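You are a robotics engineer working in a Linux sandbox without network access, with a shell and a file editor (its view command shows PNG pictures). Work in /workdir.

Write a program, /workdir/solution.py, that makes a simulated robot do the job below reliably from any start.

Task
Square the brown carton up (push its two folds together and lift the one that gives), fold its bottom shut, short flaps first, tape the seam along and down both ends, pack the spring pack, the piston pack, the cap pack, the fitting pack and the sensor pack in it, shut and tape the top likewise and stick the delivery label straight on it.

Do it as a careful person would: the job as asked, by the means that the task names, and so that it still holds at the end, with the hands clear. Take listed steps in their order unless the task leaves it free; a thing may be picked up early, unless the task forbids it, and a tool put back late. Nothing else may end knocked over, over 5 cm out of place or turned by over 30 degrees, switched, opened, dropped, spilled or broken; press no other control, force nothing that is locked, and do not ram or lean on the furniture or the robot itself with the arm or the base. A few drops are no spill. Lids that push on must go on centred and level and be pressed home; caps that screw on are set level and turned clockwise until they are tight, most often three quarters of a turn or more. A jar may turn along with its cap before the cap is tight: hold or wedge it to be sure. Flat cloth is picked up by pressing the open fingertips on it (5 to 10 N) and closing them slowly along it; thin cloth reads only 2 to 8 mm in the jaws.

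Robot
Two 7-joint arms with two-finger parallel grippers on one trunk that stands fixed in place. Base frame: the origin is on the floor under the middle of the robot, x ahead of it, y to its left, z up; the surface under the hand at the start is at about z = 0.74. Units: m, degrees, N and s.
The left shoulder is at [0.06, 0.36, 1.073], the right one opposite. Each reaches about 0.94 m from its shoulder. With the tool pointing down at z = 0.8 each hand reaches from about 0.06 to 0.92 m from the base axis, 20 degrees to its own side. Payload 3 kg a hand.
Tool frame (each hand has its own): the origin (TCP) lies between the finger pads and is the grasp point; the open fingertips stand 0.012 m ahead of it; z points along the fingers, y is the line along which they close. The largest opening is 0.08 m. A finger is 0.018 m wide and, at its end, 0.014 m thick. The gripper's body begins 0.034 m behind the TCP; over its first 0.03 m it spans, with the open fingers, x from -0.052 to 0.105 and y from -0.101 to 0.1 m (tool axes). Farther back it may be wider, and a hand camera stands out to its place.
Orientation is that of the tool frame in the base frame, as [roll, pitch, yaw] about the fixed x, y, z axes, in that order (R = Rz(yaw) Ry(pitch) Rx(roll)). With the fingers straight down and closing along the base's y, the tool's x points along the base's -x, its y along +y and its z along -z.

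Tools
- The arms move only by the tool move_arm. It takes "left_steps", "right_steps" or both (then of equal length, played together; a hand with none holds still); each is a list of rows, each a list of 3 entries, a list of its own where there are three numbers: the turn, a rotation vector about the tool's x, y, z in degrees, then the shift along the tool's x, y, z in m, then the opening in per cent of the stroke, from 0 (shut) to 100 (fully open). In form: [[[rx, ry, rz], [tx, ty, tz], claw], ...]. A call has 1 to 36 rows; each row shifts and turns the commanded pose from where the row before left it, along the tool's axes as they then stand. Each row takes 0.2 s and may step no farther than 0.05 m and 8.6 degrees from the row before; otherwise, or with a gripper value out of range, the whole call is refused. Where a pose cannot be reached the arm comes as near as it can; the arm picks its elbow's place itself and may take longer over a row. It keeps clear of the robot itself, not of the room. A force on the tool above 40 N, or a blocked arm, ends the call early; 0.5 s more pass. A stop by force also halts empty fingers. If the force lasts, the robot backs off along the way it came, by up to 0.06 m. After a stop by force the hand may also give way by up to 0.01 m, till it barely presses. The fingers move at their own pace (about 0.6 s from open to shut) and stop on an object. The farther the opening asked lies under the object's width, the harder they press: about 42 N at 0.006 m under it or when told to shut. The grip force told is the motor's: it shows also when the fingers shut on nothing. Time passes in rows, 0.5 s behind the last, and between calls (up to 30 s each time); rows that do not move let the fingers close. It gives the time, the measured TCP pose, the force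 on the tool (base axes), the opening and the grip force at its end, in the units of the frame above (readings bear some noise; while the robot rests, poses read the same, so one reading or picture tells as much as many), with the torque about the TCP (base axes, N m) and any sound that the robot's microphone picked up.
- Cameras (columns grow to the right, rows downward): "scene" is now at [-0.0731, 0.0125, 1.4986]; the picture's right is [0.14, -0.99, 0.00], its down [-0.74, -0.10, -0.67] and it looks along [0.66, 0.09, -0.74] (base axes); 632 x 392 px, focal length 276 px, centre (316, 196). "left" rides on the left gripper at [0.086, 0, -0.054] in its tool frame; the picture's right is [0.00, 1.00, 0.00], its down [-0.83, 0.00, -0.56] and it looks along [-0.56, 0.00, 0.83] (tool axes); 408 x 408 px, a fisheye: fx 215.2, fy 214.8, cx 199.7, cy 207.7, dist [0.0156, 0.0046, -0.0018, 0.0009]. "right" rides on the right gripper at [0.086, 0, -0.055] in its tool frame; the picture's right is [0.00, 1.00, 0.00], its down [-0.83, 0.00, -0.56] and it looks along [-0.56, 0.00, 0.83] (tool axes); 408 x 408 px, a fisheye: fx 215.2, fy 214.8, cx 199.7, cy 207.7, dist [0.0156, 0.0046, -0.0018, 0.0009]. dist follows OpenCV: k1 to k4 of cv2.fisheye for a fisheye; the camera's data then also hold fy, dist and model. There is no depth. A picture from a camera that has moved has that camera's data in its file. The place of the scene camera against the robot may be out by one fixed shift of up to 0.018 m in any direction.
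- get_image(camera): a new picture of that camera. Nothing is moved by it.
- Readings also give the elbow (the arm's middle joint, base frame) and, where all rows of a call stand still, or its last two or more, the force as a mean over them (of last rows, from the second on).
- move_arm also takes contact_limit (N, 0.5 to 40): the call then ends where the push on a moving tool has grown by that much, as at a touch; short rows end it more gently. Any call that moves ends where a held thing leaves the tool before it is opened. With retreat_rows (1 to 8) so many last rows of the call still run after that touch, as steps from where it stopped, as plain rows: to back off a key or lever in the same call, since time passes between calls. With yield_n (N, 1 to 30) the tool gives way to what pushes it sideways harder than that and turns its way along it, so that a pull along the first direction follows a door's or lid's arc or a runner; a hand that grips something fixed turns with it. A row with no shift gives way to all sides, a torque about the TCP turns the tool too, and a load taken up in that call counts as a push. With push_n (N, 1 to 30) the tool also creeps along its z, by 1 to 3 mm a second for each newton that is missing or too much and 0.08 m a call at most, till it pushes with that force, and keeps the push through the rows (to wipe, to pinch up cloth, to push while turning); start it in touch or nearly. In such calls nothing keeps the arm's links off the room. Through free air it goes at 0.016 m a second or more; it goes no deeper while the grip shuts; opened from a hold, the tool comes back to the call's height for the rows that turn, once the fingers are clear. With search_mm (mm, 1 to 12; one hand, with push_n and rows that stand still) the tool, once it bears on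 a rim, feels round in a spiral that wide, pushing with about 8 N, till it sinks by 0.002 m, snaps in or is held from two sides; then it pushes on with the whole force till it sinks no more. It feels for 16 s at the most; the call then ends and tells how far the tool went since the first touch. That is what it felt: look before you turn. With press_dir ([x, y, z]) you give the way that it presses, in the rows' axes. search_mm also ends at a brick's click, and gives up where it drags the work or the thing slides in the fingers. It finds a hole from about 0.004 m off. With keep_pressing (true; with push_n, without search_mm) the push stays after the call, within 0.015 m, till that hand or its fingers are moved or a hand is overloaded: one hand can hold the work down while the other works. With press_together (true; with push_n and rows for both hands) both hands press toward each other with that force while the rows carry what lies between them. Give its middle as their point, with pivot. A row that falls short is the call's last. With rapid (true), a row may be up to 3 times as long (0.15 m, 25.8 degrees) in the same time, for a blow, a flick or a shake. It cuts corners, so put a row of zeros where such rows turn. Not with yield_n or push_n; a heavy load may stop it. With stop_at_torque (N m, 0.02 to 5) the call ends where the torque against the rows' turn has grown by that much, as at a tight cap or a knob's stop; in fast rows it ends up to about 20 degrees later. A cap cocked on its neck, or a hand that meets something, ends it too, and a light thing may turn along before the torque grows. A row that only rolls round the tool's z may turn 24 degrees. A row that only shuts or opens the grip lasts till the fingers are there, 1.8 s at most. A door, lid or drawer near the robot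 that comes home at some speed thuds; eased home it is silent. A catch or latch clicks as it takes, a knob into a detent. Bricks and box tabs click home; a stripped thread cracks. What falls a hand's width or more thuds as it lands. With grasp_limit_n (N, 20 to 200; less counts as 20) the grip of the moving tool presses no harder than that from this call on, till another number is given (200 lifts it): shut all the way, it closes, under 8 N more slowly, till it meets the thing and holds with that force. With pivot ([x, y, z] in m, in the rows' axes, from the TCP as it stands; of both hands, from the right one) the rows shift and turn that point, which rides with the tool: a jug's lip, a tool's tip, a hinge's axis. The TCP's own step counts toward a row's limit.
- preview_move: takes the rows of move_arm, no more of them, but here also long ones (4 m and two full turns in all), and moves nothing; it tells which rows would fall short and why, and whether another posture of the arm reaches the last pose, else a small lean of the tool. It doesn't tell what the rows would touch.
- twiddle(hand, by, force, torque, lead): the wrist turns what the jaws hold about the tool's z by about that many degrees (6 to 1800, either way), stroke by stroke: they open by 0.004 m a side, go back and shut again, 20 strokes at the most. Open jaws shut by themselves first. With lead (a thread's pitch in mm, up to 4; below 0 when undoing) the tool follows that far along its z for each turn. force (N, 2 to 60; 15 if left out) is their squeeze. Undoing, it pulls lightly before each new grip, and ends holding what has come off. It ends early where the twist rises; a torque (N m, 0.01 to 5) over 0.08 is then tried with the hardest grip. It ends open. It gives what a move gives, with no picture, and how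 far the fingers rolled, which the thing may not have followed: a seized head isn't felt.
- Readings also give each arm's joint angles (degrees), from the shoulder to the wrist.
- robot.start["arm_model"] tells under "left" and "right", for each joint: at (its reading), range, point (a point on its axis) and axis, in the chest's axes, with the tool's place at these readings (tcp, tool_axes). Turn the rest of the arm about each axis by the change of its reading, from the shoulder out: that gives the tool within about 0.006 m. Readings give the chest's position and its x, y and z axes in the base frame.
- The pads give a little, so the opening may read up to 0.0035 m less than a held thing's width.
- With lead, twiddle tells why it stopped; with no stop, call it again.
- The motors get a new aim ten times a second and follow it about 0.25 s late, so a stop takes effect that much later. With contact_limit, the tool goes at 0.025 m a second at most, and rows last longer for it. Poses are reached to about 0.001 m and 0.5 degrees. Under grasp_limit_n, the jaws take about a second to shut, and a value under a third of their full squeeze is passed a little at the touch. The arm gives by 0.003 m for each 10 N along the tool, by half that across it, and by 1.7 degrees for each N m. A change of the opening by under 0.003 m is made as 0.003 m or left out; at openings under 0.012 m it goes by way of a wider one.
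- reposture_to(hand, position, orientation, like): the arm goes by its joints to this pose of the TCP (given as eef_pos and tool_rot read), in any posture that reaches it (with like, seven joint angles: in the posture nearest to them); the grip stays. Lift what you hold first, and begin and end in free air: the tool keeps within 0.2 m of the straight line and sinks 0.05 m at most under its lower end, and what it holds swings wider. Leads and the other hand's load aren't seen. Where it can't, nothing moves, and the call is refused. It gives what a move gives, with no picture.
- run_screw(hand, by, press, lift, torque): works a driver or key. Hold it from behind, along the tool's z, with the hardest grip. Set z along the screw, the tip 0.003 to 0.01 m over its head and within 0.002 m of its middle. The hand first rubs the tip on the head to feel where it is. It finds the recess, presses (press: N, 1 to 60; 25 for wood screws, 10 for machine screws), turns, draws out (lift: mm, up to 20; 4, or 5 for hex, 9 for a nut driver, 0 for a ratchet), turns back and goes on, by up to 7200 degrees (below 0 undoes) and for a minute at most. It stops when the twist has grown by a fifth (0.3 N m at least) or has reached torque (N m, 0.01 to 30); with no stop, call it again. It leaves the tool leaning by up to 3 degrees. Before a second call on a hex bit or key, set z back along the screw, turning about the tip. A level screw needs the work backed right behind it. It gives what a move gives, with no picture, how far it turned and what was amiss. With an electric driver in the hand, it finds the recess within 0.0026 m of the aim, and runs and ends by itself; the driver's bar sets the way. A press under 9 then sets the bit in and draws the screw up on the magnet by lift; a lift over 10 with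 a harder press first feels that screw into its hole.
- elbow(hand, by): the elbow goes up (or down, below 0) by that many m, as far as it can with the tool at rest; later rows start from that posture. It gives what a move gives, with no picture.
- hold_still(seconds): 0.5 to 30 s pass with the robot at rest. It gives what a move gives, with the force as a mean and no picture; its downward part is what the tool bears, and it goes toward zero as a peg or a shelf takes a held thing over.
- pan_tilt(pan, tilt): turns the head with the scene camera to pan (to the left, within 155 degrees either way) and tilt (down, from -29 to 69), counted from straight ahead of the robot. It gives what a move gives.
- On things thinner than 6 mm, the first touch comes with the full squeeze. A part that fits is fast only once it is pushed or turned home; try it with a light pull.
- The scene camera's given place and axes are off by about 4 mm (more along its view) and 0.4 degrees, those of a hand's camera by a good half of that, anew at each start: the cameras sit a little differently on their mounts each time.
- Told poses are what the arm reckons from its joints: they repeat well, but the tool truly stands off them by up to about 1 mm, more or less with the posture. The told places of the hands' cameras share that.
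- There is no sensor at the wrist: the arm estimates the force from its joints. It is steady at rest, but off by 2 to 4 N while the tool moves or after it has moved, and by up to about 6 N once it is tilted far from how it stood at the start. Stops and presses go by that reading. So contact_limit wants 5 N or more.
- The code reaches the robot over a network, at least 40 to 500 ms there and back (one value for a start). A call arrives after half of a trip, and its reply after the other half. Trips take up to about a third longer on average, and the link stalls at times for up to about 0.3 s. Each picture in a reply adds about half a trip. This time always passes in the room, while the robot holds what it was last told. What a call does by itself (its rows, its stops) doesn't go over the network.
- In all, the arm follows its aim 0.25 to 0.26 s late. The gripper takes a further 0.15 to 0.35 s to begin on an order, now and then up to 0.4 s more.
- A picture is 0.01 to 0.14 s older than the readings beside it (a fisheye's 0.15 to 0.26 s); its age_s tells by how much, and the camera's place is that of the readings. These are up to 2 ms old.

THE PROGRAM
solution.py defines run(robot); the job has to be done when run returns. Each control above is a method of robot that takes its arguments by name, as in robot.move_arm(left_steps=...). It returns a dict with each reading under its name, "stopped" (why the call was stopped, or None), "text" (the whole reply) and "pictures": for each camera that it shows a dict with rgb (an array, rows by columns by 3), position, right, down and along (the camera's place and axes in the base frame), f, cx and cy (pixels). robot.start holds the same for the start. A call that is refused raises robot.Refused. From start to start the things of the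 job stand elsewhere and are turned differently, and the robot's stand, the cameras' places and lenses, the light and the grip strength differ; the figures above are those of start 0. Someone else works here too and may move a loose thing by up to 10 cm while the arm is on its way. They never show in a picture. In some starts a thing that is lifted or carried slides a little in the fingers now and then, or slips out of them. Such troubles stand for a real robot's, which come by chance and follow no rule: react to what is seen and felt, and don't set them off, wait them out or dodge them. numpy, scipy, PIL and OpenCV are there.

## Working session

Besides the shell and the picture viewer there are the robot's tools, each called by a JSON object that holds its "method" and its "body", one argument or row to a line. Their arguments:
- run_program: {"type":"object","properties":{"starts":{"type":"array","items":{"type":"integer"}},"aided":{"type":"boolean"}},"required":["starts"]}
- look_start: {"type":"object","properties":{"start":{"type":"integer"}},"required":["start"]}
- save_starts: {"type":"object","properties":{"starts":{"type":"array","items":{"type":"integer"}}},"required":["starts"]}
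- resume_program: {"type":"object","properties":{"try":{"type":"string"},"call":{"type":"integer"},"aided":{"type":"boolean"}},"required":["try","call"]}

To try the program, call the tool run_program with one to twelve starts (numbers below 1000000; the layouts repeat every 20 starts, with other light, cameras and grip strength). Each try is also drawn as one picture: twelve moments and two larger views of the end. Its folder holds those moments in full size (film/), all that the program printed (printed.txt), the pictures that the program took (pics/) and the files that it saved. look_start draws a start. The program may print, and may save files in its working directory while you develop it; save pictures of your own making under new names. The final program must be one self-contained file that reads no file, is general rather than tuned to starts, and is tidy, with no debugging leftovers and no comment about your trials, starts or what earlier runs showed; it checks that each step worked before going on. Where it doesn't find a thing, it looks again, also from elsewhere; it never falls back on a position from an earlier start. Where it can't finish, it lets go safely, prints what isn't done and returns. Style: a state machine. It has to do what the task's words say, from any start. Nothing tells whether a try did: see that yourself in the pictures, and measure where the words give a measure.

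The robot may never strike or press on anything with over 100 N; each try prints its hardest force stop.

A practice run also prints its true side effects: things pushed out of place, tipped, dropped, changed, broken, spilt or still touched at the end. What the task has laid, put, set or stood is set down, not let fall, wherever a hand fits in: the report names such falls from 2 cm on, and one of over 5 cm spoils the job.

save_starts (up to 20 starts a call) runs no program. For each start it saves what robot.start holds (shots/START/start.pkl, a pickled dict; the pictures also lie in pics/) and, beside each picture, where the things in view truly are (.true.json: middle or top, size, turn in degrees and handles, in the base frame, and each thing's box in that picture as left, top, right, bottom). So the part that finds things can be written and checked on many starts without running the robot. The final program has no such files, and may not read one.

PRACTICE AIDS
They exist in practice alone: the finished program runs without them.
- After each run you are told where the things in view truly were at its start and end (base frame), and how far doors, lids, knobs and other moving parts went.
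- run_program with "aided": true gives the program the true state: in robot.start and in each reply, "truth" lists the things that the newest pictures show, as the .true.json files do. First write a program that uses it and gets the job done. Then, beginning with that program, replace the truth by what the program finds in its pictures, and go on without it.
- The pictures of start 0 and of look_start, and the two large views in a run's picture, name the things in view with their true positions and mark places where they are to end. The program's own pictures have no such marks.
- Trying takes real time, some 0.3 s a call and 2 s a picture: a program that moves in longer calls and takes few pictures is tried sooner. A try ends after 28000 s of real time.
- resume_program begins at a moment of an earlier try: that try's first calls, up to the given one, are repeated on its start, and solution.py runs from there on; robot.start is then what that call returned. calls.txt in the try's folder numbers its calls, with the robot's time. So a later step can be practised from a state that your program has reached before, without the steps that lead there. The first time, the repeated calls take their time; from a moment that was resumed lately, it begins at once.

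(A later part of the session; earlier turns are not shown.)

```bash
cd /workdir && cat src/20_poses.py src/30_arms.py
```

```text
# ------------------------------------------------------------- hand poses
#
# "box" is the spot of the standing carton, "upright" tells whether its top is up, and a side
# is 1 (left) or -1 (right). "wall" is the spot of the wall that the lying carton rests on.

TIP, HALF_FINGER = 0.0125, 0.009        # fingertip ahead of the TCP, half a finger's width
OPEN = 0.08
GRASP_DEPTH, PACKING_TILT = 0.003, 22   # tilted so, the hand's camera clears the box's wall
DOWN = aim(-Z, -X)
GUN_TILT = 17                           # the gun's handle then rests against the camera
GUN_GRIP = (-0.037, -0.016, 0.027)      # on the handle, in the lying gun's axes
ROLLER_RADIUS = 0.012
ROLLER = vec(-0.1795, -0.034, -0.002)   # from the grip, in the axes of a hand square to the gun


def watching(target, azimuth, lean=30, distance=0.3):
    """An open hand that points at a target from a compass direction, its camera on the low side."""
    return Pose(target, aim(leaning(-heading(azimuth), lean), heading(azimuth)), OPEN).backed(distance)


def park_pose(box, side):
    return watching(box.point(0, 0, 0.11), box.yaw + side * 130, 25, 0.32)


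def end_views(box, upright):
    """From these the right hand sees the near and the far end of the seam."""
    return (watching(box.point(-0.1, 0, HINGE[upright]), box.yaw - 160, 15, 0.18),
            watching(box.point(0.135, 0, HINGE[upright]), box.yaw - 25, 10, 0.13))


def aside_pose(side):
    return Pose(vec(0.5, 0.38 * side - 0.12, 1.1), DOWN, OPEN)


def flat_press(flat, rise):
    return Pose(flat.point(0, 0, FLAT[2] + rise), aim(-Z, -flat.along), OPEN).backed(TIP)


def wall_spot(flat):
    return flat.shifted(flat.left * WIDTH / 2)


def flat_spot(wall):
    return wall.shifted(-wall.left * WIDTH / 2)


def ridge(wall, skew):
    """The fold that rises as the carton opens."""
    return wall.point(0, -LENGTH / 2 - WIDTH * cos(skew) - CARD * sin(skew), 2 * CARD + WIDTH * sin(skew))


def fold_stop(wall, skew, standoff=0.0):
    """Fingers against the fold that stays down; they yield as the wall beside them rises."""
    room = max(0.0, 0.036 - 0.055 * cos(skew) / sin(skew))
    at = wall.point(0, LENGTH / 2 + 0.001 + CARD * sin(skew) + room + standoff, 0.0015)
    return placing(vec(-HALF_FINGER, 0, 0.012), at, aim(-Z, wall.left), 0.045)


def fold_push(wall, skew, depth):
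    """Fingers that push the rising fold toward the other and lift it by friction."""
    at = ridge(wall, skew) + wall.left * depth - 0.009 * Z
    return placing(vec(-HALF_FINGER, 0, 0.012), at, aim(-Z, -wall.left), 0.045)


def fold_nest(wall, skew, push, gap, roll=15):
    """One finger behind the raised fold, the other over the upper wall."""
    depth = OPEN * sin(roll) - gap
    out = max(-(depth - CARD * (1 + cos(skew))) * sin(roll) / cos(roll), -depth * cos(skew) / sin(skew))
    at = ridge(wall, skew) + wall.left * (push - out) - depth * Z
    return placing(vec(0, -OPEN / 2, TIP), at, aim(leaning(wall.left, roll), -wall.along), OPEN)


def hoist_pose(wall, skew):
    """Jaws over the near edge of the lying sleeve's upper flap."""
    at = wall.point(0.022 - SLEEVE / 2, -WIDTH * cos(skew), WIDTH * sin(skew) + 1.5 * CARD)
    return Pose(at, aim(wall.along, wall.left), 0.045)


def hanging_pose(box, skew):
    """The same grip once the sleeve hangs from that flap, now its left one."""
    at = box.point(WIDTH / 2 * cos(skew), WIDTH / 2 * sin(skew) + CARD / 2, SLEEVE - 0.022)
    return Pose(at, aim(-Z, -box.along))


def pinch_pose(box, upright, side, angle=0.0, skew=90.0, lift=0.0):
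    """Jaws over the edge of a long flap; the two hands are staggered to clear each other."""
    crease = box.point(side * (0.034 + WIDTH / 2 * cos(skew)), side * WIDTH / 2 * sin(skew), HINGE[upright] + lift)
    up = Z * cos(angle) - side * box.left * sin(angle)
    face = side * box.left * cos(angle) + Z * sin(angle)
    return Pose(crease + 0.06 * up + CARD / 2 * face, aim(-up, -box.along))


def flap_pose(crease, inward, angle, axes, radius, standoff):
    """Open fingertips on the outer face of a flap."""
    face = -inward * cos(angle) + Z * sin(angle)
    tips = crease + radius * (inward * sin(angle) + Z * cos(angle))
    tips = tips + (CARD + standoff + HALF_FINGER * abs(axes[:, 0] @ face)) * face
    return Pose(tips, axes, OPEN).backed(TIP)


def short_flap_pose(box, upright, end, angle, rise=0.0):
    """Both fingertips on the edge of the near (-1) or the far (1) short flap."""
    radius = np.interp(angle, [40, 90], [FLAP, FLAP - 0.008])
    edge = box.point(end * (LENGTH / 2 - radius * sin(angle) + CARD / 2 * cos(angle)), 0,
                     HINGE[upright] - SHORT_DROP + FLAP * cos(angle) + CARD * sin(angle) + rise)
    return Pose(edge, aim(-Z, -box.along), OPEN).backed(TIP)


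def long_flap_pose(box, upright, side, angle, standoff=0.0):
    inward = -side * box.left
    crease = box.point(-side * 0.045, side * WIDTH / 2, HINGE[upright])
    return flap_pose(crease, inward, angle, aim(leaning(inward, 47), box.left), 0.048, standoff)


def short_flaps_hold(box, upright, rise):
    """The shut fingers between the short flaps, the edge of the hand's body on both."""
    edge = box.point(0, -0.022, HINGE[upright] + rise)
    return placing(vec(-0.019, 0, -0.034), edge, aim(leaning(box.left, 48), box.left), 0.0)


def hug_pose(box, upright, side, gap):
    """The sides of the open fingertips against the upper edge of a long wall."""
    at = box.point(0, side * (WIDTH / 2 + CARD + gap), HINGE[upright] - 0.009)
    return placing(vec(-HALF_FINGER, 0, TIP), at, aim(-Z, side * box.left), OPEN)


def seam_hold(box, upright, rise):
    """One fingertip on each long flap, at the near end."""
    at = box.point(-0.078, 0, HINGE[upright] + CARD + rise)
    opening = np.interp(rise, [0.012, 0.055], [0.055, OPEN])
    return placing(vec(HALF_FINGER, 0, TIP), at, aim(leaning(box.along, 20), -box.along), opening)


def edge_hold(box, upright, rise):
    """Both fingertips on the shut left flap, clear of the seam."""
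    crease = box.point(0.02, WIDTH / 2, HINGE[upright])
    return flap_pose(crease, -box.left, 90, aim(leaning(-box.left, 35), box.left), 0.025, rise)


def gun_grasp(gun):
    return Pose(gun.point(*GUN_GRIP), aim(-Z, -gun.along) @ turn(Y, -GUN_TILT))


def gun_end_grasp(gun, side, toward):
    """Jaws on the end of the handle, the camera toward the head (1) or away from it (-1)."""
    return Pose(gun.point(-0.135, -0.016 * side, 0.029 if side > 0 else 0.018), aim(-Z, toward * gun.along), 0.045)


def skimming(pose):
    """The pose at the height at which the held gun just clears the table."""
    lying = gun_grasp(Spot(0, 0, 0))
    rims = np.vstack([block.rim(height) for block in gun_blocks(Spot(0, 0, 0)) for height in block.height])
    corners = (rims - lying.at) @ lying.axes
    return pose.at_height(TABLE + 0.025 - (corners @ pose.axes[2]).min())


def gun_axes(box, lean):
    """The axes of a hand square to the gun, whose head points down and leans to the far end."""
    head = leaning(box.along, lean)
    return np.column_stack([-head, np.cross(box.left, -head), box.left])


def roller_pose(box, upright, along, rise, lean, slack=0.0):
    """The gun with its roller's axis so far along the seam and so high over the shut flaps.

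    By the slack, the roller stands farther out of the hand than it should.
    """
    axes = gun_axes(box, lean)
    roller = box.point(along, 0, HINGE[upright] + CARD + rise)
    return Pose(roller - axes @ (ROLLER - slack * X), axes @ turn(Y, -GUN_TILT))


def squeeze_pose(middle, box, side, roll, gap):
    """Open fingertips on a long wall; roll turns the camera from up (0) over near (-90) to down."""
    tilt = np.interp(roll, [-180, -90, -30, 0], [-8, 0, 0, 10])
    axes = aim(-side * box.left, Z * cos(roll) + box.along * sin(roll)) @ turn(Y, -tilt)
    reach = TIP * cos(tilt) + HALF_FINGER * abs(sin(tilt))
    return Pose(middle + side * box.left * (WIDTH / 2 + CARD + gap + reach), axes, OPEN)


def gripped_size(pack, turned):
    return pack.length if turned % 180 else pack.width


def pack_grasp(pack, turned, tilt):
    """Jaws on a pack's upper edge; turned by 0 or 180 they take it across its width."""
    camera = heading(pack.spot.yaw + turned)
    return Pose(pack.spot.point(0, 0, pack.height - GRASP_DEPTH), aim(leaning(camera, tilt), camera),
                min(OPEN, gripped_size(pack, turned) + 0.018))


def drag_pose(pack, azimuth, camera, roll):
    """One open fingertip on a pack's top; the other one hangs beside it, clear of the table."""
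    roll = min(roll, math.degrees(math.asin((pack.height - 0.008) / 0.091)))
    axes = aim(leaning(heading(azimuth), roll), heading(azimuth + camera))
    return placing(vec(0, math.copysign(OPEN / 2, axes[2, 1]), TIP), pack.spot.point(0, 0, pack.height), axes, OPEN)


def packing_pitch(along):
    """To get to the near end of the box, the fingers have to point there."""
    return np.interp(along, [-0.042, -0.029, -0.015], [28, 18, 0])


def packing_pose(box, pack, along, left, floor):
    """A held pack just over a floor in the box."""
    pitch = packing_pitch(along)
    axes = turn(box.left, pitch) @ aim(leaning(-box.left, PACKING_TILT), -box.left)
    rise = 0.003 + (pack.height - GRASP_DEPTH) * cos(pitch) + pack.width / 2 * sin(pitch)
    return Pose(box.point(along, left, floor + rise), axes)


def landed(box, pack, along, left, floor):
    """How the pack lies once it is let go there."""
    x, y, _ = box.point(along - np.interp(packing_pitch(along), [0, 18], [0, 0.012]), left)
    return pack._replace(spot=Spot(x, y, box.yaw + 90), floor=floor)


def inspecting_pose(box):
    return Pose(box.point(0, 0.03, 0.25), aim(leaning(-box.left, PACKING_TILT), -box.left), OPEN)


def label_spot(box):
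    """The label belongs lengthwise on one half of the top."""
    return box.shifted(-0.036 * box.left)


def label_jaw(label, height, forward, up, slope, opening):
    """The lower fingertip at a place counted from the label's first fold; the fingers slope down."""
    axes = aim(leaning(label.along, 90 - slope), label.left)
    at = label.point(forward - LABEL_PANEL / 2, 0, height + up)
    return placing(vec(0, math.copysign(opening / 2, -axes[2, 1]), TIP), at, axes, opening)


def label_press(label, height, along, lean):
    """Two fingertips side by side on the label, the hand leaning toward its far right corner."""
    outward = heading(label.yaw - 30)
    axes = aim(leaning(-outward, lean), outward)
    return placing(vec(HALF_FINGER, 0, TIP), label.point(along, 0, height), axes, 0.012)
# ------------------------------------------------------------------ motion

TWIST_MIDDLE = {"left": -45, "right": 45}


def swing_twist(hand, axes):
    """Splits an orientation into the lean of the fingers and the wrist's turn within its range."""
    axis = np.cross(-Z, axes[:, 2])
    size = np.linalg.norm(axis)
    swing = axis / max(size, 1e-9) * math.degrees(math.atan2(size, -axes[2, 2]))
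    camera = turn(swing, -1) @ axes[:, 0]
    twist = math.degrees(math.atan2(-camera[1], -camera[0]))
    return np.append(swing, TWIST_MIDDLE[hand] + wrap(twist - TWIST_MIDDLE[hand]))


def between(hand, first, last, count):
    """Even steps from one pose to another that never wind the wrist past its range."""
    places = np.linspace(first.at, last.at, count + 1)[1:]
    angles = np.linspace(swing_twist(hand, first.axes), swing_twist(hand, last.axes), count + 1)[1:]
    opening = first.opening if last.opening is None else last.opening
    return [Pose(at, turn(a[:3], 1) @ turn(Z, a[3]) @ DOWN, opening) for at, a in zip(places, angles)]


def steps_needed(hand, first, last, step):
    change = swing_twist(hand, last.axes) - swing_twist(hand, first.axes)
    turning = np.linalg.norm(change[:3]) + abs(change[3])
    return max(1, math.ceil(np.linalg.norm(last.at - first.at) / step), math.ceil(turning / 8.4))


def row(first, last):
    """The row of move_arm that leads from one pose to the next."""
    return [Rotation.from_matrix(first.axes.T @ last.axes).as_rotvec(degrees=True).tolist(),
            ((last.at - first.at) @ first.axes).tolist(), float(np.clip(100 * last.opening / OPEN, 0, 100))]


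def deviation(first, last):
    turned = Rotation.from_matrix(first.axes.T @ last.axes).magnitude()
    return np.linalg.norm(first.at - last.at), math.degrees(turned)


class Trouble(Exception):
    """A step did not go as it should."""


class Arms:
    """Leads the hands through poses and keeps track of where they were last told to be."""

    def __init__(self, robot):
        self.robot, self.reading = robot, robot.start
        self.aims = {hand: self.pose(hand) for hand in HANDS}
        self.easy_posture = {hand: self.reading[f"{hand}_joint angles"] for hand in HANDS}
        self.casts = {}
        self.lost_hold, self.short = False, []  # a load fell; the hands whose joints held them back
        self.heard = ""                         # during the last move

    def pose(self, hand):
        axes = Rotation.from_euler("xyz", self.reading[f"{hand}_tool_rot"], degrees=True).as_matrix()
        return Pose(vec(*self.reading[f"{hand}_eef_pos"]), axes, self.reading[f"{hand}_opening"])

    def force(self, hand):
        return vec(*self.reading[f"{hand}_ft_force"])

    def opening(self, hand):
        return self.reading[f"{hand}_opening"]

    def grip_force(self, hand):
        return self.reading[f"{hand}_gripper_force"]

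    def resync(self, hand):
        self.aims[hand] = self.pose(hand).opened(self.aims[hand].opening)

    def move(self, ways, step=0.045, **options):
        """Plays equally long lists of poses, given by hand. True if a contact limit ended it."""
        hands, stations = list(ways), list(zip(*ways.values()))
        self.heard = ""
        while stations:
            steps = [tuple(self.aims[hand] for hand in hands)]
            for station in stations:
                legs = list(zip(hands, steps[-1], station))
                count = max(steps_needed(*leg, step * 1.01) for leg in legs)
                steps += zip(*(between(*leg, count) for leg in legs))
            if self.play(dict(zip(hands, zip(*steps[:37]))), options):
                return True
            stations = steps[37:]
        return False

    def lead(self, hand, *poses, **options):
        return self.move({hand: poses}, **options)

    def lead_both(self, way, **options):
        """Plays the poses that a function gives for the left (1) and the right (-1) side."""
        return self.move({hand: way(SIDE[hand]) for hand in HANDS}, **options)

    def play(self, ways, options):
        rows = {f"{hand}_steps": [row(*leg) for leg in zip(way, way[1:])] for hand, way in ways.items()}
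        self.aims.update({hand: way[-1] for hand, way in ways.items()})
        self.reading = self.robot.move_arm(**rows, **options)
        self.heard += self.reading.get("heard", "")
        stop = self.reading["stopped"]
        self.lost_hold = "left the tool" in (stop or "")
        self.short = [hand for hand in ways if any(f"{hand} hand out of reach" in key for key in self.reading)]
        misses = {hand: deviation(self.aims[hand], self.pose(hand)) for hand in HANDS}
        for hand, (shift, turned) in misses.items():
            if stop or hand in self.short or shift > 0.007 + 0.0004 * np.linalg.norm(self.force(hand)) or turned > 5:
                self.resync(hand)
        if stop and ("contact_limit" not in options or self.lost_hold):
            raise Trouble(stop)
        if not stop and any(misses[hand][0] > 0.02 or misses[hand][1] > 8 for hand in ways):
            raise Trouble("a hand did not get to its pose")
        return bool(stop)

    def bear_down(self, hand, depth, give):
        """Lowers a hand by that depth, or till what it bears on makes the arm give by so much."""
        while True:
            lag = self.pose(hand).at[2] - self.aims[hand].at[2]
            step = min(depth, give - lag, 0.004)
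            if step < 0.001:
                break
            self.lead(hand, *[self.aims[hand].shifted(-step * Z)] * 3)
            depth -= step
        if lag < 0.0015:
            raise Trouble("the hand found nothing to bear down on")

    def wait(self, seconds):
        self.reading = self.robot.hold_still(seconds=seconds)

    def jaws(self, hands, opening, force=200):
        """Opens or shuts the jaws and waits till they are there or hold something."""
        for _ in range(3):
            self.move({hand: [self.aims[hand].opened(opening)] * 3 for hand in hands}, grasp_limit_n=force)
            if all(abs(self.opening(hand) - opening) < 0.002 and opening > 0
                   or self.grip_force(hand) > 12 for hand in hands):
                return

    def grip(self, hands, size, tolerance, force=200):
        self.jaws(hands, 0.0, force)
        if any(abs(self.opening(hand) - size) > tolerance for hand in hands):
            raise Trouble("the jaws did not close on what they were to hold")

    def reposture(self, hand, like, height=0.0):
        """Moves the joints till they stand most like the given ones; False if only the elbow could be raised.

        The hand stays where it is, or rises if it is under the height.
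        """
        x, y, z = self.reading[f"{hand}_eef_pos"]
        try:
            self.reading = self.robot.reposture_to(hand=hand, position=[x, y, max(z, height)],
                                                   orientation=self.reading[f"{hand}_tool_rot"], like=list(like))
            return True
        except self.robot.Refused:
            self.reading = self.robot.elbow(hand=hand, by=0.15)
            return False
        finally:
            self.resync(hand)

    def ease(self, hand):
        """Brings an arm whose joints have drifted back to a plain, elbow-up posture."""
        joints = self.reading[f"{hand}_joint angles"]
        if abs(joints[2]) > 50 or abs(joints[4]) > 100 or joints[5] < 5:
            self.reposture(hand, self.easy_posture[hand])

    def swing_out(self):
        """Swings the right elbow out, so that the left hand has room under that forearm."""
        for _ in range(2):
            joints = self.reading["right_joint angles"]
            if self.reposture("right", (joints[0] + joints[2] - 60, 45, 65, joints[3], -35, joints[5], joints[6] + 20)):
                return
            self.reposture("right", self.easy_posture["right"], 1.12)

    def look(self, *hands):
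        """A view from each of the hands, in which the other hand is masked as well."""
        self.move({hand: [self.aims[hand]] for hand in hands})
        views = []
        for hand in hands:
            self.resync(hand)
            view = View(self.robot.get_image(camera=hand)["pictures"][hand], self.pose(hand))
            view.hide(hand_faces(self.pose(HANDS[1 - HANDS.index(hand)]), HAND_PARTS))
            if hand not in self.casts:
                self.casts[hand] = view.table_cast()
            views.append(view.balance(self.casts[hand]))
        return views
```

```bash
cd /workdir && cat src/40_scene.py
```

```text
# ---------------------------------------------------------------- planning

SHOULDER = {hand: vec(0.06, 0.36 * SIDE[hand], 1.073) for hand in HANDS}
WRIST, WRIST_OFFSET = 0.207, 0.088      # the wrist lies so far behind the TCP and off the tool's axis
ARM_REACH = 0.71                        # from the shoulder to the wrist
# The first packs' ways in the box, as (along, floor): each pushes those before it on to make room for the fingers.
PUSHES = (((-0.031, 0.02), (-0.042, 0.007)),
          ((0.014, 0.027), (-0.012, 0.027), (0.012, 0.027), (0.012, 0.007), (-0.029, 0.007)),
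          ((0.015, 0.013), (0.0, 0.013), (0.016, 0.013), (0.016, 0.0035)))


@functools.lru_cache
def hand_points(opening):
    """Points along the edges of all parts of a hand, in the tool's axes."""
    faces = hand_faces(Pose(vec(0, 0, 0), np.eye(3)), list(HAND_PARTS) + finger_parts(opening)).reshape(-1, 6, 4, 3)
    edges = [np.linspace(a, b, 2 + int(np.linalg.norm(b - a) / 0.02))
             for face in faces[:, :4].reshape(-1, 4, 3) for a, b in zip(face, np.roll(face, 1, 0))]
    return np.unique(np.vstack(edges).round(4), axis=0)


def clearance(points, blocks):
    return min((block.clearance(points) for block in blocks), default=1.0)


def hand_clearance(pose, blocks):
    opening = OPEN if pose.opening is None else round(pose.opening, 3)
    return clearance(hand_points(opening) @ pose.axes.T + pose.at, blocks)


def stretch_margin(hand, pose):
    """How far the wrist stays inside the arm's reach."""
    x, y, z = (pose.backed(WRIST).at - SHOULDER[hand]) @ pose.axes
    return ARM_REACH - math.hypot(math.hypot(x, y) - WRIST_OFFSET, z)


def within_reach(hand, pose):
    return pose.shifted(min(0, stretch_margin(hand, pose) - 0.015) * X)


def reach_margin(hand, pose):
    """Likewise, but none if the wrist would have to turn too far."""
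    wrist = pose.backed(WRIST).at - SHOULDER[hand]
    twist = swing_twist(hand, pose.axes)[3] - math.degrees(math.atan2(wrist[1], wrist[0]))
    return stretch_margin(hand, pose) if abs(twist - TWIST_MIDDLE[hand]) < 155 else -1.0


def safest(options, margins, cost, enough):
    """Of the options whose margins all suffice the cheapest, else the one that lacks least."""
    best, best_margin = None, -math.inf
    for option in sorted(options, key=cost):
        margin = enough
        for value in margins(option):
            margin = min(margin, value)
            if margin <= best_margin:
                break
        else:
            best, best_margin = option, margin
            if margin >= enough:
                break
    return best, best_margin


def spots(xs, ys, yaws):
    return [Spot(*values) for values in itertools.product(xs, ys, yaws)]


def spots_between(first, last, count):
    return [Spot(*values) for values in np.linspace(first, last, count + 1)[1:]]


def intrudes(pack, zones):
    return any(zone.gap(pack.block()) < 0 for zone in zones)


def grasp_margins(pose, blocks):
    yield reach_margin("left", pose)
    yield hand_clearance(pose, blocks)


def grasps(pack, blocks, for_packing):
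    """The ways in which the left hand can take a pack, as (turn, tilt), the best first."""
    turns = (0, 180) if for_packing or pack.length > 0.065 else (0, 90, 180, 270)
    tilts = (PACKING_TILT,) if for_packing else (0, PACKING_TILT, 40, -20)
    costs = {}
    for turned, tilt in itertools.product(turns, tilts):
        pose = pack_grasp(pack, turned, tilt)
        margin = min(grasp_margins(pose, blocks))
        if margin > 0.003:
            twist = swing_twist("left", pose.axes)[3]
            costs[turned, tilt] = max(0.0, 0.008 - margin), abs(tilt - 10) + 30 * (turned % 180 > 0) + abs(twist) / 10
    return sorted(costs, key=costs.get)


def packing_way(box, pack, packed):
    """Where a held pack goes among the packed ones, as (along, left, floor) in turn; or None.

    The hand only fits in near the middle, so the first three packs push each other
    toward the near end, and the last two go on top of them.
    """
    def room(station):
        lying = landed(box, pack, *station)
        yield WALL - 2 * CARD - lying.top
        letting_go = packing_pose(box, pack, *station).opened(pack.width + 0.009)
        yield hand_clearance(letting_go, [other.block() for other in packed])
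        beside = [other for other in packed if other.top > lying.floor + 0.004]
        yield min((other.block().gap(lying.block()) for other in beside), default=1.0)

    def margins(station):
        yield from room(station)
        if station[2] > 2 * CARD:
            middle = landed(box, pack, *station).spot.point()[None]
            yield max(-other.block().clearance(middle) - 0.012 for other in packed if other.top == station[2])

    def cost(station):
        lying = landed(box, pack, *station)
        under = [other for other in packed if other.top == lying.floor]
        return lying.floor + min((other.spot.distance(lying.spot) for other in under), default=0.0)
    if len(packed) < len(PUSHES):
        way = [(along, -0.012, floor) for along, floor in PUSHES[len(packed)]]
        if min(room(way[0])) > -0.006:
            return way
    floors = [2 * CARD] + [other.top for other in packed]
    options = itertools.product(np.arange(-0.042, 0.016, 0.003), (-0.012, -0.02, -0.03, -0.004), floors)
    station, margin = safest(options, margins, cost, -0.003)
    return [station] if margin > -0.006 else None


def regrasp(box, packed):
    """If the last pack blocks the middle of the box too early, the pose to take it again; else None."""
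    *others, pack = packed
    along, left, _ = box.local(pack.spot.point())
    if len(packed) >= len(PUSHES) or along < -0.028:
        return None
    reached, skew = np.clip(along, -0.015, 0.016), wrap(pack.spot.yaw - box.yaw - 90, 180)
    opening = pack.width * cos(skew) + 0.02 * abs(sin(skew)) + 2 * abs(along - reached) + 0.01
    pose = packing_pose(box, pack, reached, np.clip(left, -0.03, -0.004), pack.floor - 0.005).opened(opening)
    fits = opening <= OPEN and abs(skew) < 35 and hand_clearance(pose, [other.block() for other in others]) > -0.006
    return pose if fits else None


class Scene:
    """Where the things on the table were last seen, and where there is room to work."""

    def __init__(self):
        self.area = self.leaflet = self.label = None
        self.gun = None                                     # where it belongs
        self.packs = {pack.name: pack for pack in PACKS}    # those not yet packed, in their order
        self.upset = set()                                  # those that may lie on another face
        self.carton = None                                  # its spot and its faces
        self.opening = self.work = self.taping = None       # where the carton is to be for each task

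    def survey(self, views):
        """Finds all things and plans the work; True if they are all there."""
        area = table_area(views)
        self.leaflet, flat = find_leaflet(views, area), find_flat(views)
        if not self.leaflet or not flat:
            return False
        along, left, _ = np.moveaxis(self.leaflet.local(ground(0)), -1, 0)
        self.area = area * ((along < 0) | (abs(left) > 0.7 * LEAFLET_WIDTH))
        self.carton = wall_spot(flat), lying_faces(wall_spot(flat), FLAT_SKEW)
        self.gun = find_gun(views, self.gun)[0]
        self.label = find_label(views, self.area, self.label)
        if not self.gun or not self.label:
            return False
        self.opening, self.work, self.taping = self.opening_spot(), self.work_spot(), self.taping_spot()
        self.find_packs(views, self.packs)
        return True

    def next_pack(self):
        return next(iter(self.packs.values()))

    def masked(self, views, pack):
        """The views without all that might be taken for the pack."""
        solids = [block.faces() for block in self.fixtures()]
        if bounds(*self.carton).height[1] > 2 * FLAT[2]:
            solids.append(self.carton[1])
        if pack.colour == WHITE:
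            solids += [other.block().faces() for other in self.packs.values() if other.spot and other.name != pack.name]
        views = [copy.copy(view) for view in views]
        for view in views:
            view.hide(np.vstack(solids))
            view.confine(ground(0)[self.area > 0])
        return views

    def pack_area(self):
        return cv2.erode(self.area, np.ones((5, 5))) * (np.hypot(GROUND_X[:, None], GROUND_Y) < 1.0)

    def find_packs(self, views, names):
        """Looks for the named packs on the table and returns the names of those it finds."""
        found = []
        for name in sorted(names, key=lambda n: self.packs[n].colour == WHITE):
            pack = self.packs[name]
            ways = pack.ways_to_lie() if name in self.upset else [pack]
            pack = find_pack(self.masked(views, pack), ways, self.pack_area())
            if pack and self.table_margin(pack.spot.point()[None]) > 0:
                self.packs[name] = pack
                found.append(name)
        return found

    def find_neighbours(self, views, pack):
        """Looks whether the packs round this one still lie where they did."""
        self.find_packs(views, [other.name for other in self.packs.values()
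                                if other != pack and other.spot and other.spot.distance(pack.spot) < 0.2])

    def close_looks(self, views, pack):
        """Poses from which the left hand has a close look at the places where the pack may be."""
        patches = layers(self.masked(views, pack), lambda view: view.pack(pack.colour, growth=FAINT_GROWTH))
        for x, y in pack_places(patches, pack, self.pack_area()):
            poses = [within_reach("left", Pose(vec(x, y, TABLE + height), DOWN, OPEN))
                     for height in (0.16, 0.2, 0.25, 0.32)]
            yield safest(poses, lambda pose: [hand_clearance(pose, self.obstacles())], lambda pose: pose.at[2], 0.03)[0]

    def table_margin(self, points):
        """How far the points stay inside the table's usable part."""
        return read_plan(cv2.distanceTransform(self.area.astype(np.uint8), cv2.DIST_L2, 3) * CELL, points).min()

    def feeder_blocks(self):
        return [feeder_block(self.label), label_block(self.label, FEEDER[2])]

    def fixtures(self):
        """What has to stay in its place."""
        return self.feeder_blocks() + list(gun_blocks(self.gun)) + leaflet_blocks(self.leaflet)

    def clutter(self):
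        """What might be taken for card."""
        warm_packs = [pack.block() for pack in self.packs.values() if pack.spot and pack.colour[0] > 0]
        return warm_packs + list(gun_blocks(self.gun))

    def obstacles(self, but=None):
        if not self.work:
            return []
        packs = [pack.block() for pack in self.packs.values() if pack.spot and pack.name != but]
        return packs + [bounds(*self.carton)] + self.fixtures()

    def opening_spot(self):
        """Where the flat carton has room to be opened."""
        fixtures, now = self.fixtures(), flat_spot(self.carton[0])

        def margins(flat):
            wall = wall_spot(flat)
            yield self.table_margin(wall.point()[None]) - 0.07
            yield reach_margin("left", fold_stop(wall, 2))
            for pose in (fold_nest(wall, 10, -0.015, 0.006), fold_stop(wall, 88, 0.01), fold_push(wall, 2, -0.011)):
                yield hand_clearance(pose, fixtures) + 0.004
            yield min(flat_block(flat).gap(block) for block in fixtures)
            yield clearance(edge_points(lying_faces(wall, 122)).reshape(-1, 3), fixtures)
        options = spots(np.arange(0.56, 0.72, 0.01), np.arange(-0.36, -0.04, 0.005), (0, -8, 8))
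        return safest(options, margins, lambda s: abs(s.x - 0.59) + abs(s.y - now.y) + 0.003 * abs(s.yaw), 0.015)[0]

    def work_spot(self):
        """Where the standing carton is folded, turned over and packed."""
        fixtures = self.fixtures()

        def margins(box):
            yield self.table_margin(box.point()[None]) - 0.085
            yield stretch_margin("left", packing_pose(box, PACKS[0], -0.042, -0.015, 0.007)) - 0.02
            for side in (1, -1):
                for pose in (squeeze_pose(box.point(0.045, 0, 0.092), box, side, 0, 0.015),
                             squeeze_pose(box.point(-0.045, 0, 0.165), box, side, -180, 0.015),
                             squeeze_pose(box.point(0.05, 0, 0.168), box, side, -90, 0.015),
                             long_flap_pose(box, True, side, -42, 0.02), short_flap_pose(box, True, side, 0)):
                    yield hand_clearance(pose, fixtures) + 0.005
            yield clearance(Standing(box, True, left=-45, right=-45).faces().reshape(-1, 3), fixtures) - 0.02
        options = spots(np.arange(0.55, 0.67, 0.01), np.arange(-0.3, -0.04, 0.01), (0,))
        return safest(options, margins, lambda s: s.distance(Spot(0.58, -0.18, 0)), 0.01)[0]

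    def taping_spot(self):
        """Where the gun gets at both ends; the nearer the robot, the more the box has to turn."""
        fixtures = self.fixtures()

        def margins(box):
            yield self.table_margin(box.point(-0.078)[None]) - 0.01
            yield clearance(Standing(box, True, 90, 90, 90, 90, 90).faces().reshape(-1, 3), fixtures) - 0.03
            far = roller_pose(box, True, 0.145, -0.055, 8)
            yield stretch_margin("right", far)
            yield hand_clearance(far, leaflet_blocks(self.leaflet)) + 0.005
            yield clearance(box.point(0.245, 0, 0.145)[None], fixtures) + 0.005
        options = [Spot(x, y, np.interp(x, [0.53, 0.65], [28, 16]))
                   for x in np.arange(0.53, 0.66, 0.01) for y in np.arange(-0.26, -0.1, 0.01)]
        return safest(options, margins, lambda s: s.distance(Spot(0.6, -0.2, 0)), 0.015)[0]

    def refuge(self, pack):
        """Where the open box can stand aside, so that the hand gets at a pack close to it."""
        fixtures = self.fixtures()
        packs = [other.block() for other in self.packs.values() if other.spot and other != pack]

        def margins(box):
            yield self.table_margin(box.point()[None]) - 0.085
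            yield clearance(edge_points(Standing(box, True, left=-45, right=-45).faces()), fixtures + packs) - 0.005
            for hand in HANDS:
                pose = pinch_pose(box, True, SIDE[hand], -42)
                yield reach_margin(hand, pose)
                yield hand_clearance(pose.opened(0.05), fixtures)

        def cost(box):
            walls = Block(box, span(LENGTH), span(WIDTH), (0, WALL))
            return 0.2 * box.distance(self.work) - min(walls.gap(pack.block()), 0.2)
        options = spots(np.arange(0.5, 0.7, 0.02), np.arange(-0.34, 0.0, 0.02), (0,))
        return safest(options, margins, cost, 0.015)[0]

    def work_zones(self):
        """The room that the carton and the hands at work on it will take up, the open box's last."""
        way = [flat_block(spot) for spot in spots_between(flat_spot(self.carton[0]), self.opening, 3)]
        return way + [Block(self.opening, (-0.135, 0.135), (-0.25, 0.255), (0, 0.001)),
                      Block(self.taping, (-0.17, 0.19), span(0.23), (0, 0.001)),
                      Block(self.work, (-0.17, 0.19), span(0.28), (0, 0.2))]

    def packable(self, pack, box_zone, moved=None):
        """Whether the pack can be taken when its turn comes, maybe with another one moved."""
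        packs = {**self.packs, **({moved.name: moved} if moved else {})}
        later = list(packs.values())[list(packs).index(pack.name) + 1:]
        return bool(grasps(pack, [other.block() for other in later] + [box_zone] + self.fixtures(), True))

    def in_the_way(self, pack, zones):
        return intrudes(pack, zones) or not self.packable(pack, zones[-1])

    def staging(self, pack, zones, picky):
        """A grasp, and the pack at a free place outside the zones; or None.

        If picky, the place leaves the hand room to pack this pack and the others.
        """
        now, blocks = pack.spot, self.obstacles(pack.name)
        ways = grasps(pack, blocks, False)
        ready = [other for other in self.packs.values() if other != pack and not self.in_the_way(other, zones)]

        def setting_down(moved):
            return safest(ways, lambda way: grasp_margins(pack_grasp(moved, *way), blocks), ways.index, 0.008)

        def margins(moved):
            block = moved.block()
            yield min(zone.gap(block) for zone in zones[-4:])
            yield min(other.gap(block) for other in blocks + zones[:-4]) - 0.015
            yield self.table_margin(block.rim()) - 0.01
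            for other in ([moved] + ready) * picky:
                yield 1.0 if self.packable(other, zones[-1], moved) else -1.0
            yield setting_down(moved)[1]
        if not ways:
            return None
        places = [s for s in spots(np.arange(0.38, 0.86, 0.02), np.arange(-0.05, 0.5, 0.02), (0,))
                  if clearance(s.point()[None], zones + blocks) > 0.03 and self.table_margin(s.point()[None]) > 0.035]
        options = [pack.at(s._replace(yaw=now.yaw + turned)) for s in places for turned in range(-180, 180, 30)]
        moved, margin = safest(options, margins,
                               lambda p: p.spot.distance(now) + abs(p.spot.yaw - now.yaw) / 1500, 0.008)
        return (setting_down(moved)[0], moved) if margin > 0.003 else None

    def drag(self, pack):
        """The hand, the pose and the shift that draw a hemmed-in pack into the open, or None."""
        blocks = self.obstacles(pack.name)

        def has_room(shift):
            block, halfway = pack.shifted(shift).block(), pack.shifted(shift / 2).block()
            return (self.table_margin(block.rim()) > 0.01 and min(other.gap(block) for other in blocks) > -0.003
                    and min(other.gap(halfway) for other in blocks if other.height[0] < 0.05) > -0.008)

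        def margins(option):
            hand, pose, shift = option
            for share in (0, 1, 0.5):
                yield reach_margin(hand, pose.shifted(share * shift)) + 0.004
                yield hand_clearance(pose.shifted(share * shift), blocks)
        costs = {}
        for shift in (length * heading(way) for length in (0.035, 0.06, 0.09, 0.12) for way in range(60, 301, 20)):
            if has_room(shift):
                freed = grasps(pack.shifted(shift), blocks, False)
                if freed or shift[0] < -0.03:
                    costs[tuple(shift)] = shift[0] + 1.2 * np.linalg.norm(shift) + (not freed)
        touches = [(hand, drag_pose(pack, *angles)) for hand in HANDS
                   for angles in itertools.product(range(0, 360, 20), (90, -90), (10, 17))]
        options = [(hand, pose, vec(*shift)) for hand, pose in touches
                   if min(margins((hand, pose, vec(0, 0, 0)))) > 0.002 for shift in costs]
        option, margin = safest(options, margins, lambda o: costs[tuple(o[2])], 0.008)
        return option if margin > 0.002 else None

    def gun_in_place(self, gun, side, edgewise):
        return side > 0 and not edgewise and gun.is_near(self.gun, 0.03, 15)

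    def gun_margins(self, pose):
        """How well the right hand gets to a pose at the gun, between the wall and the other things."""
        edge = GROUND_Y[self.area.any(0)].min()
        wall = Block(Spot(0.5, edge, 0), span(2), (-1, -0.01), (0, 1))
        yield reach_margin("right", pose)
        yield reach_margin("right", pose.at_height(1.07))
        yield hand_clearance(pose, [wall, bounds(*self.carton)] + leaflet_blocks(self.leaflet))

    def gun_end(self, gun, side):
        """Which way the camera points to take the gun by its end, and the margin for that."""
        return safest((-1, 1), lambda toward: self.gun_margins(gun_end_grasp(gun, side, toward)), lambda t: 0, 0.02)

    def gun_drag(self, gun, side):
        """The pose on the middle of the gun's roll, and the shifts that draw it into the open."""
        def margins(shift):
            yield self.table_margin(gun.point(0.02)[None] + shift) - 0.05
            yield self.gun_end(gun.shifted(shift), side)[1]
        shifts = [self.gun.point() + vec(x, y, 0) - gun.point()
                  for x in (-0.08, -0.04, 0, 0.04) for y in (-0.12, -0.06, 0, 0.06)]
        shift = safest(shifts, margins, np.linalg.norm, 0.04)[0]
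        return self.gun_stroke(gun.point(0.037, 0.01 * side, 0.056), shift), [shift]

    def gun_tipping(self, gun, side):
        """The pose on top of the roll of a gun that stands on its edge, and the shifts that tip it onto its plate."""
        top = edgewise_gun_faces(gun, side)[..., 2].max() - TABLE + 0.001
        lever = top * Z - 0.014 * side * gun.left
        shifts = [turn(gun.along, -side * angle) @ lever - lever for angle in sweep(0, 42, 5)]
        return self.gun_stroke(gun.point(0.033, 0.02 * side, top), shifts[-1]), shifts

    def gun_stroke(self, tips, shift):
        """A pose with the shut fingertips at that place, from which the hand can make the shift."""
        poses = [Pose(tips, aim(-Z, heading(azimuth)), 0.0).backed(TIP) for azimuth in range(0, 360, 30)]
        pose, margin = safest(poses, lambda p: (*self.gun_margins(p), *self.gun_margins(p.shifted(shift))),
                              lambda p: p.axes[0, 0], 0.02)
        if margin < 0:
            raise Trouble("the hand cannot get at the tape gun")
        return pose

    def route(self, hand, start, goal, load=0.0):
        """Up, across over all that stands on the table, and down; a load hangs so far below.

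        Low down near its shoulder a hand is in line with its forearm, so it rises to turn there.
        """
        blocks = self.obstacles()
        near = min(np.linalg.norm((pose.at - SHOULDER[hand])[:2]) for pose in (start, goal)) < 0.46
        lowest = 0.98 if near and deviation(start, goal)[1] > 30 else min(start.at[2], goal.at[2], 1.16)
        for height in np.arange(lowest, 1.17, 0.02):
            way = [pose.at_height(max(height, pose.at[2])) for pose in (start, goal)]
            poses = between(hand, *way, 16)
            below = np.array([p.at + 0.05 * heading(a) - load * Z for p in poses for a in range(0, 360, 45)])
            if min(hand_clearance(p, blocks) for p in poses) > 0.015 and (not load or clearance(below, blocks) > 0.01):
                break
        return way + [goal]
```

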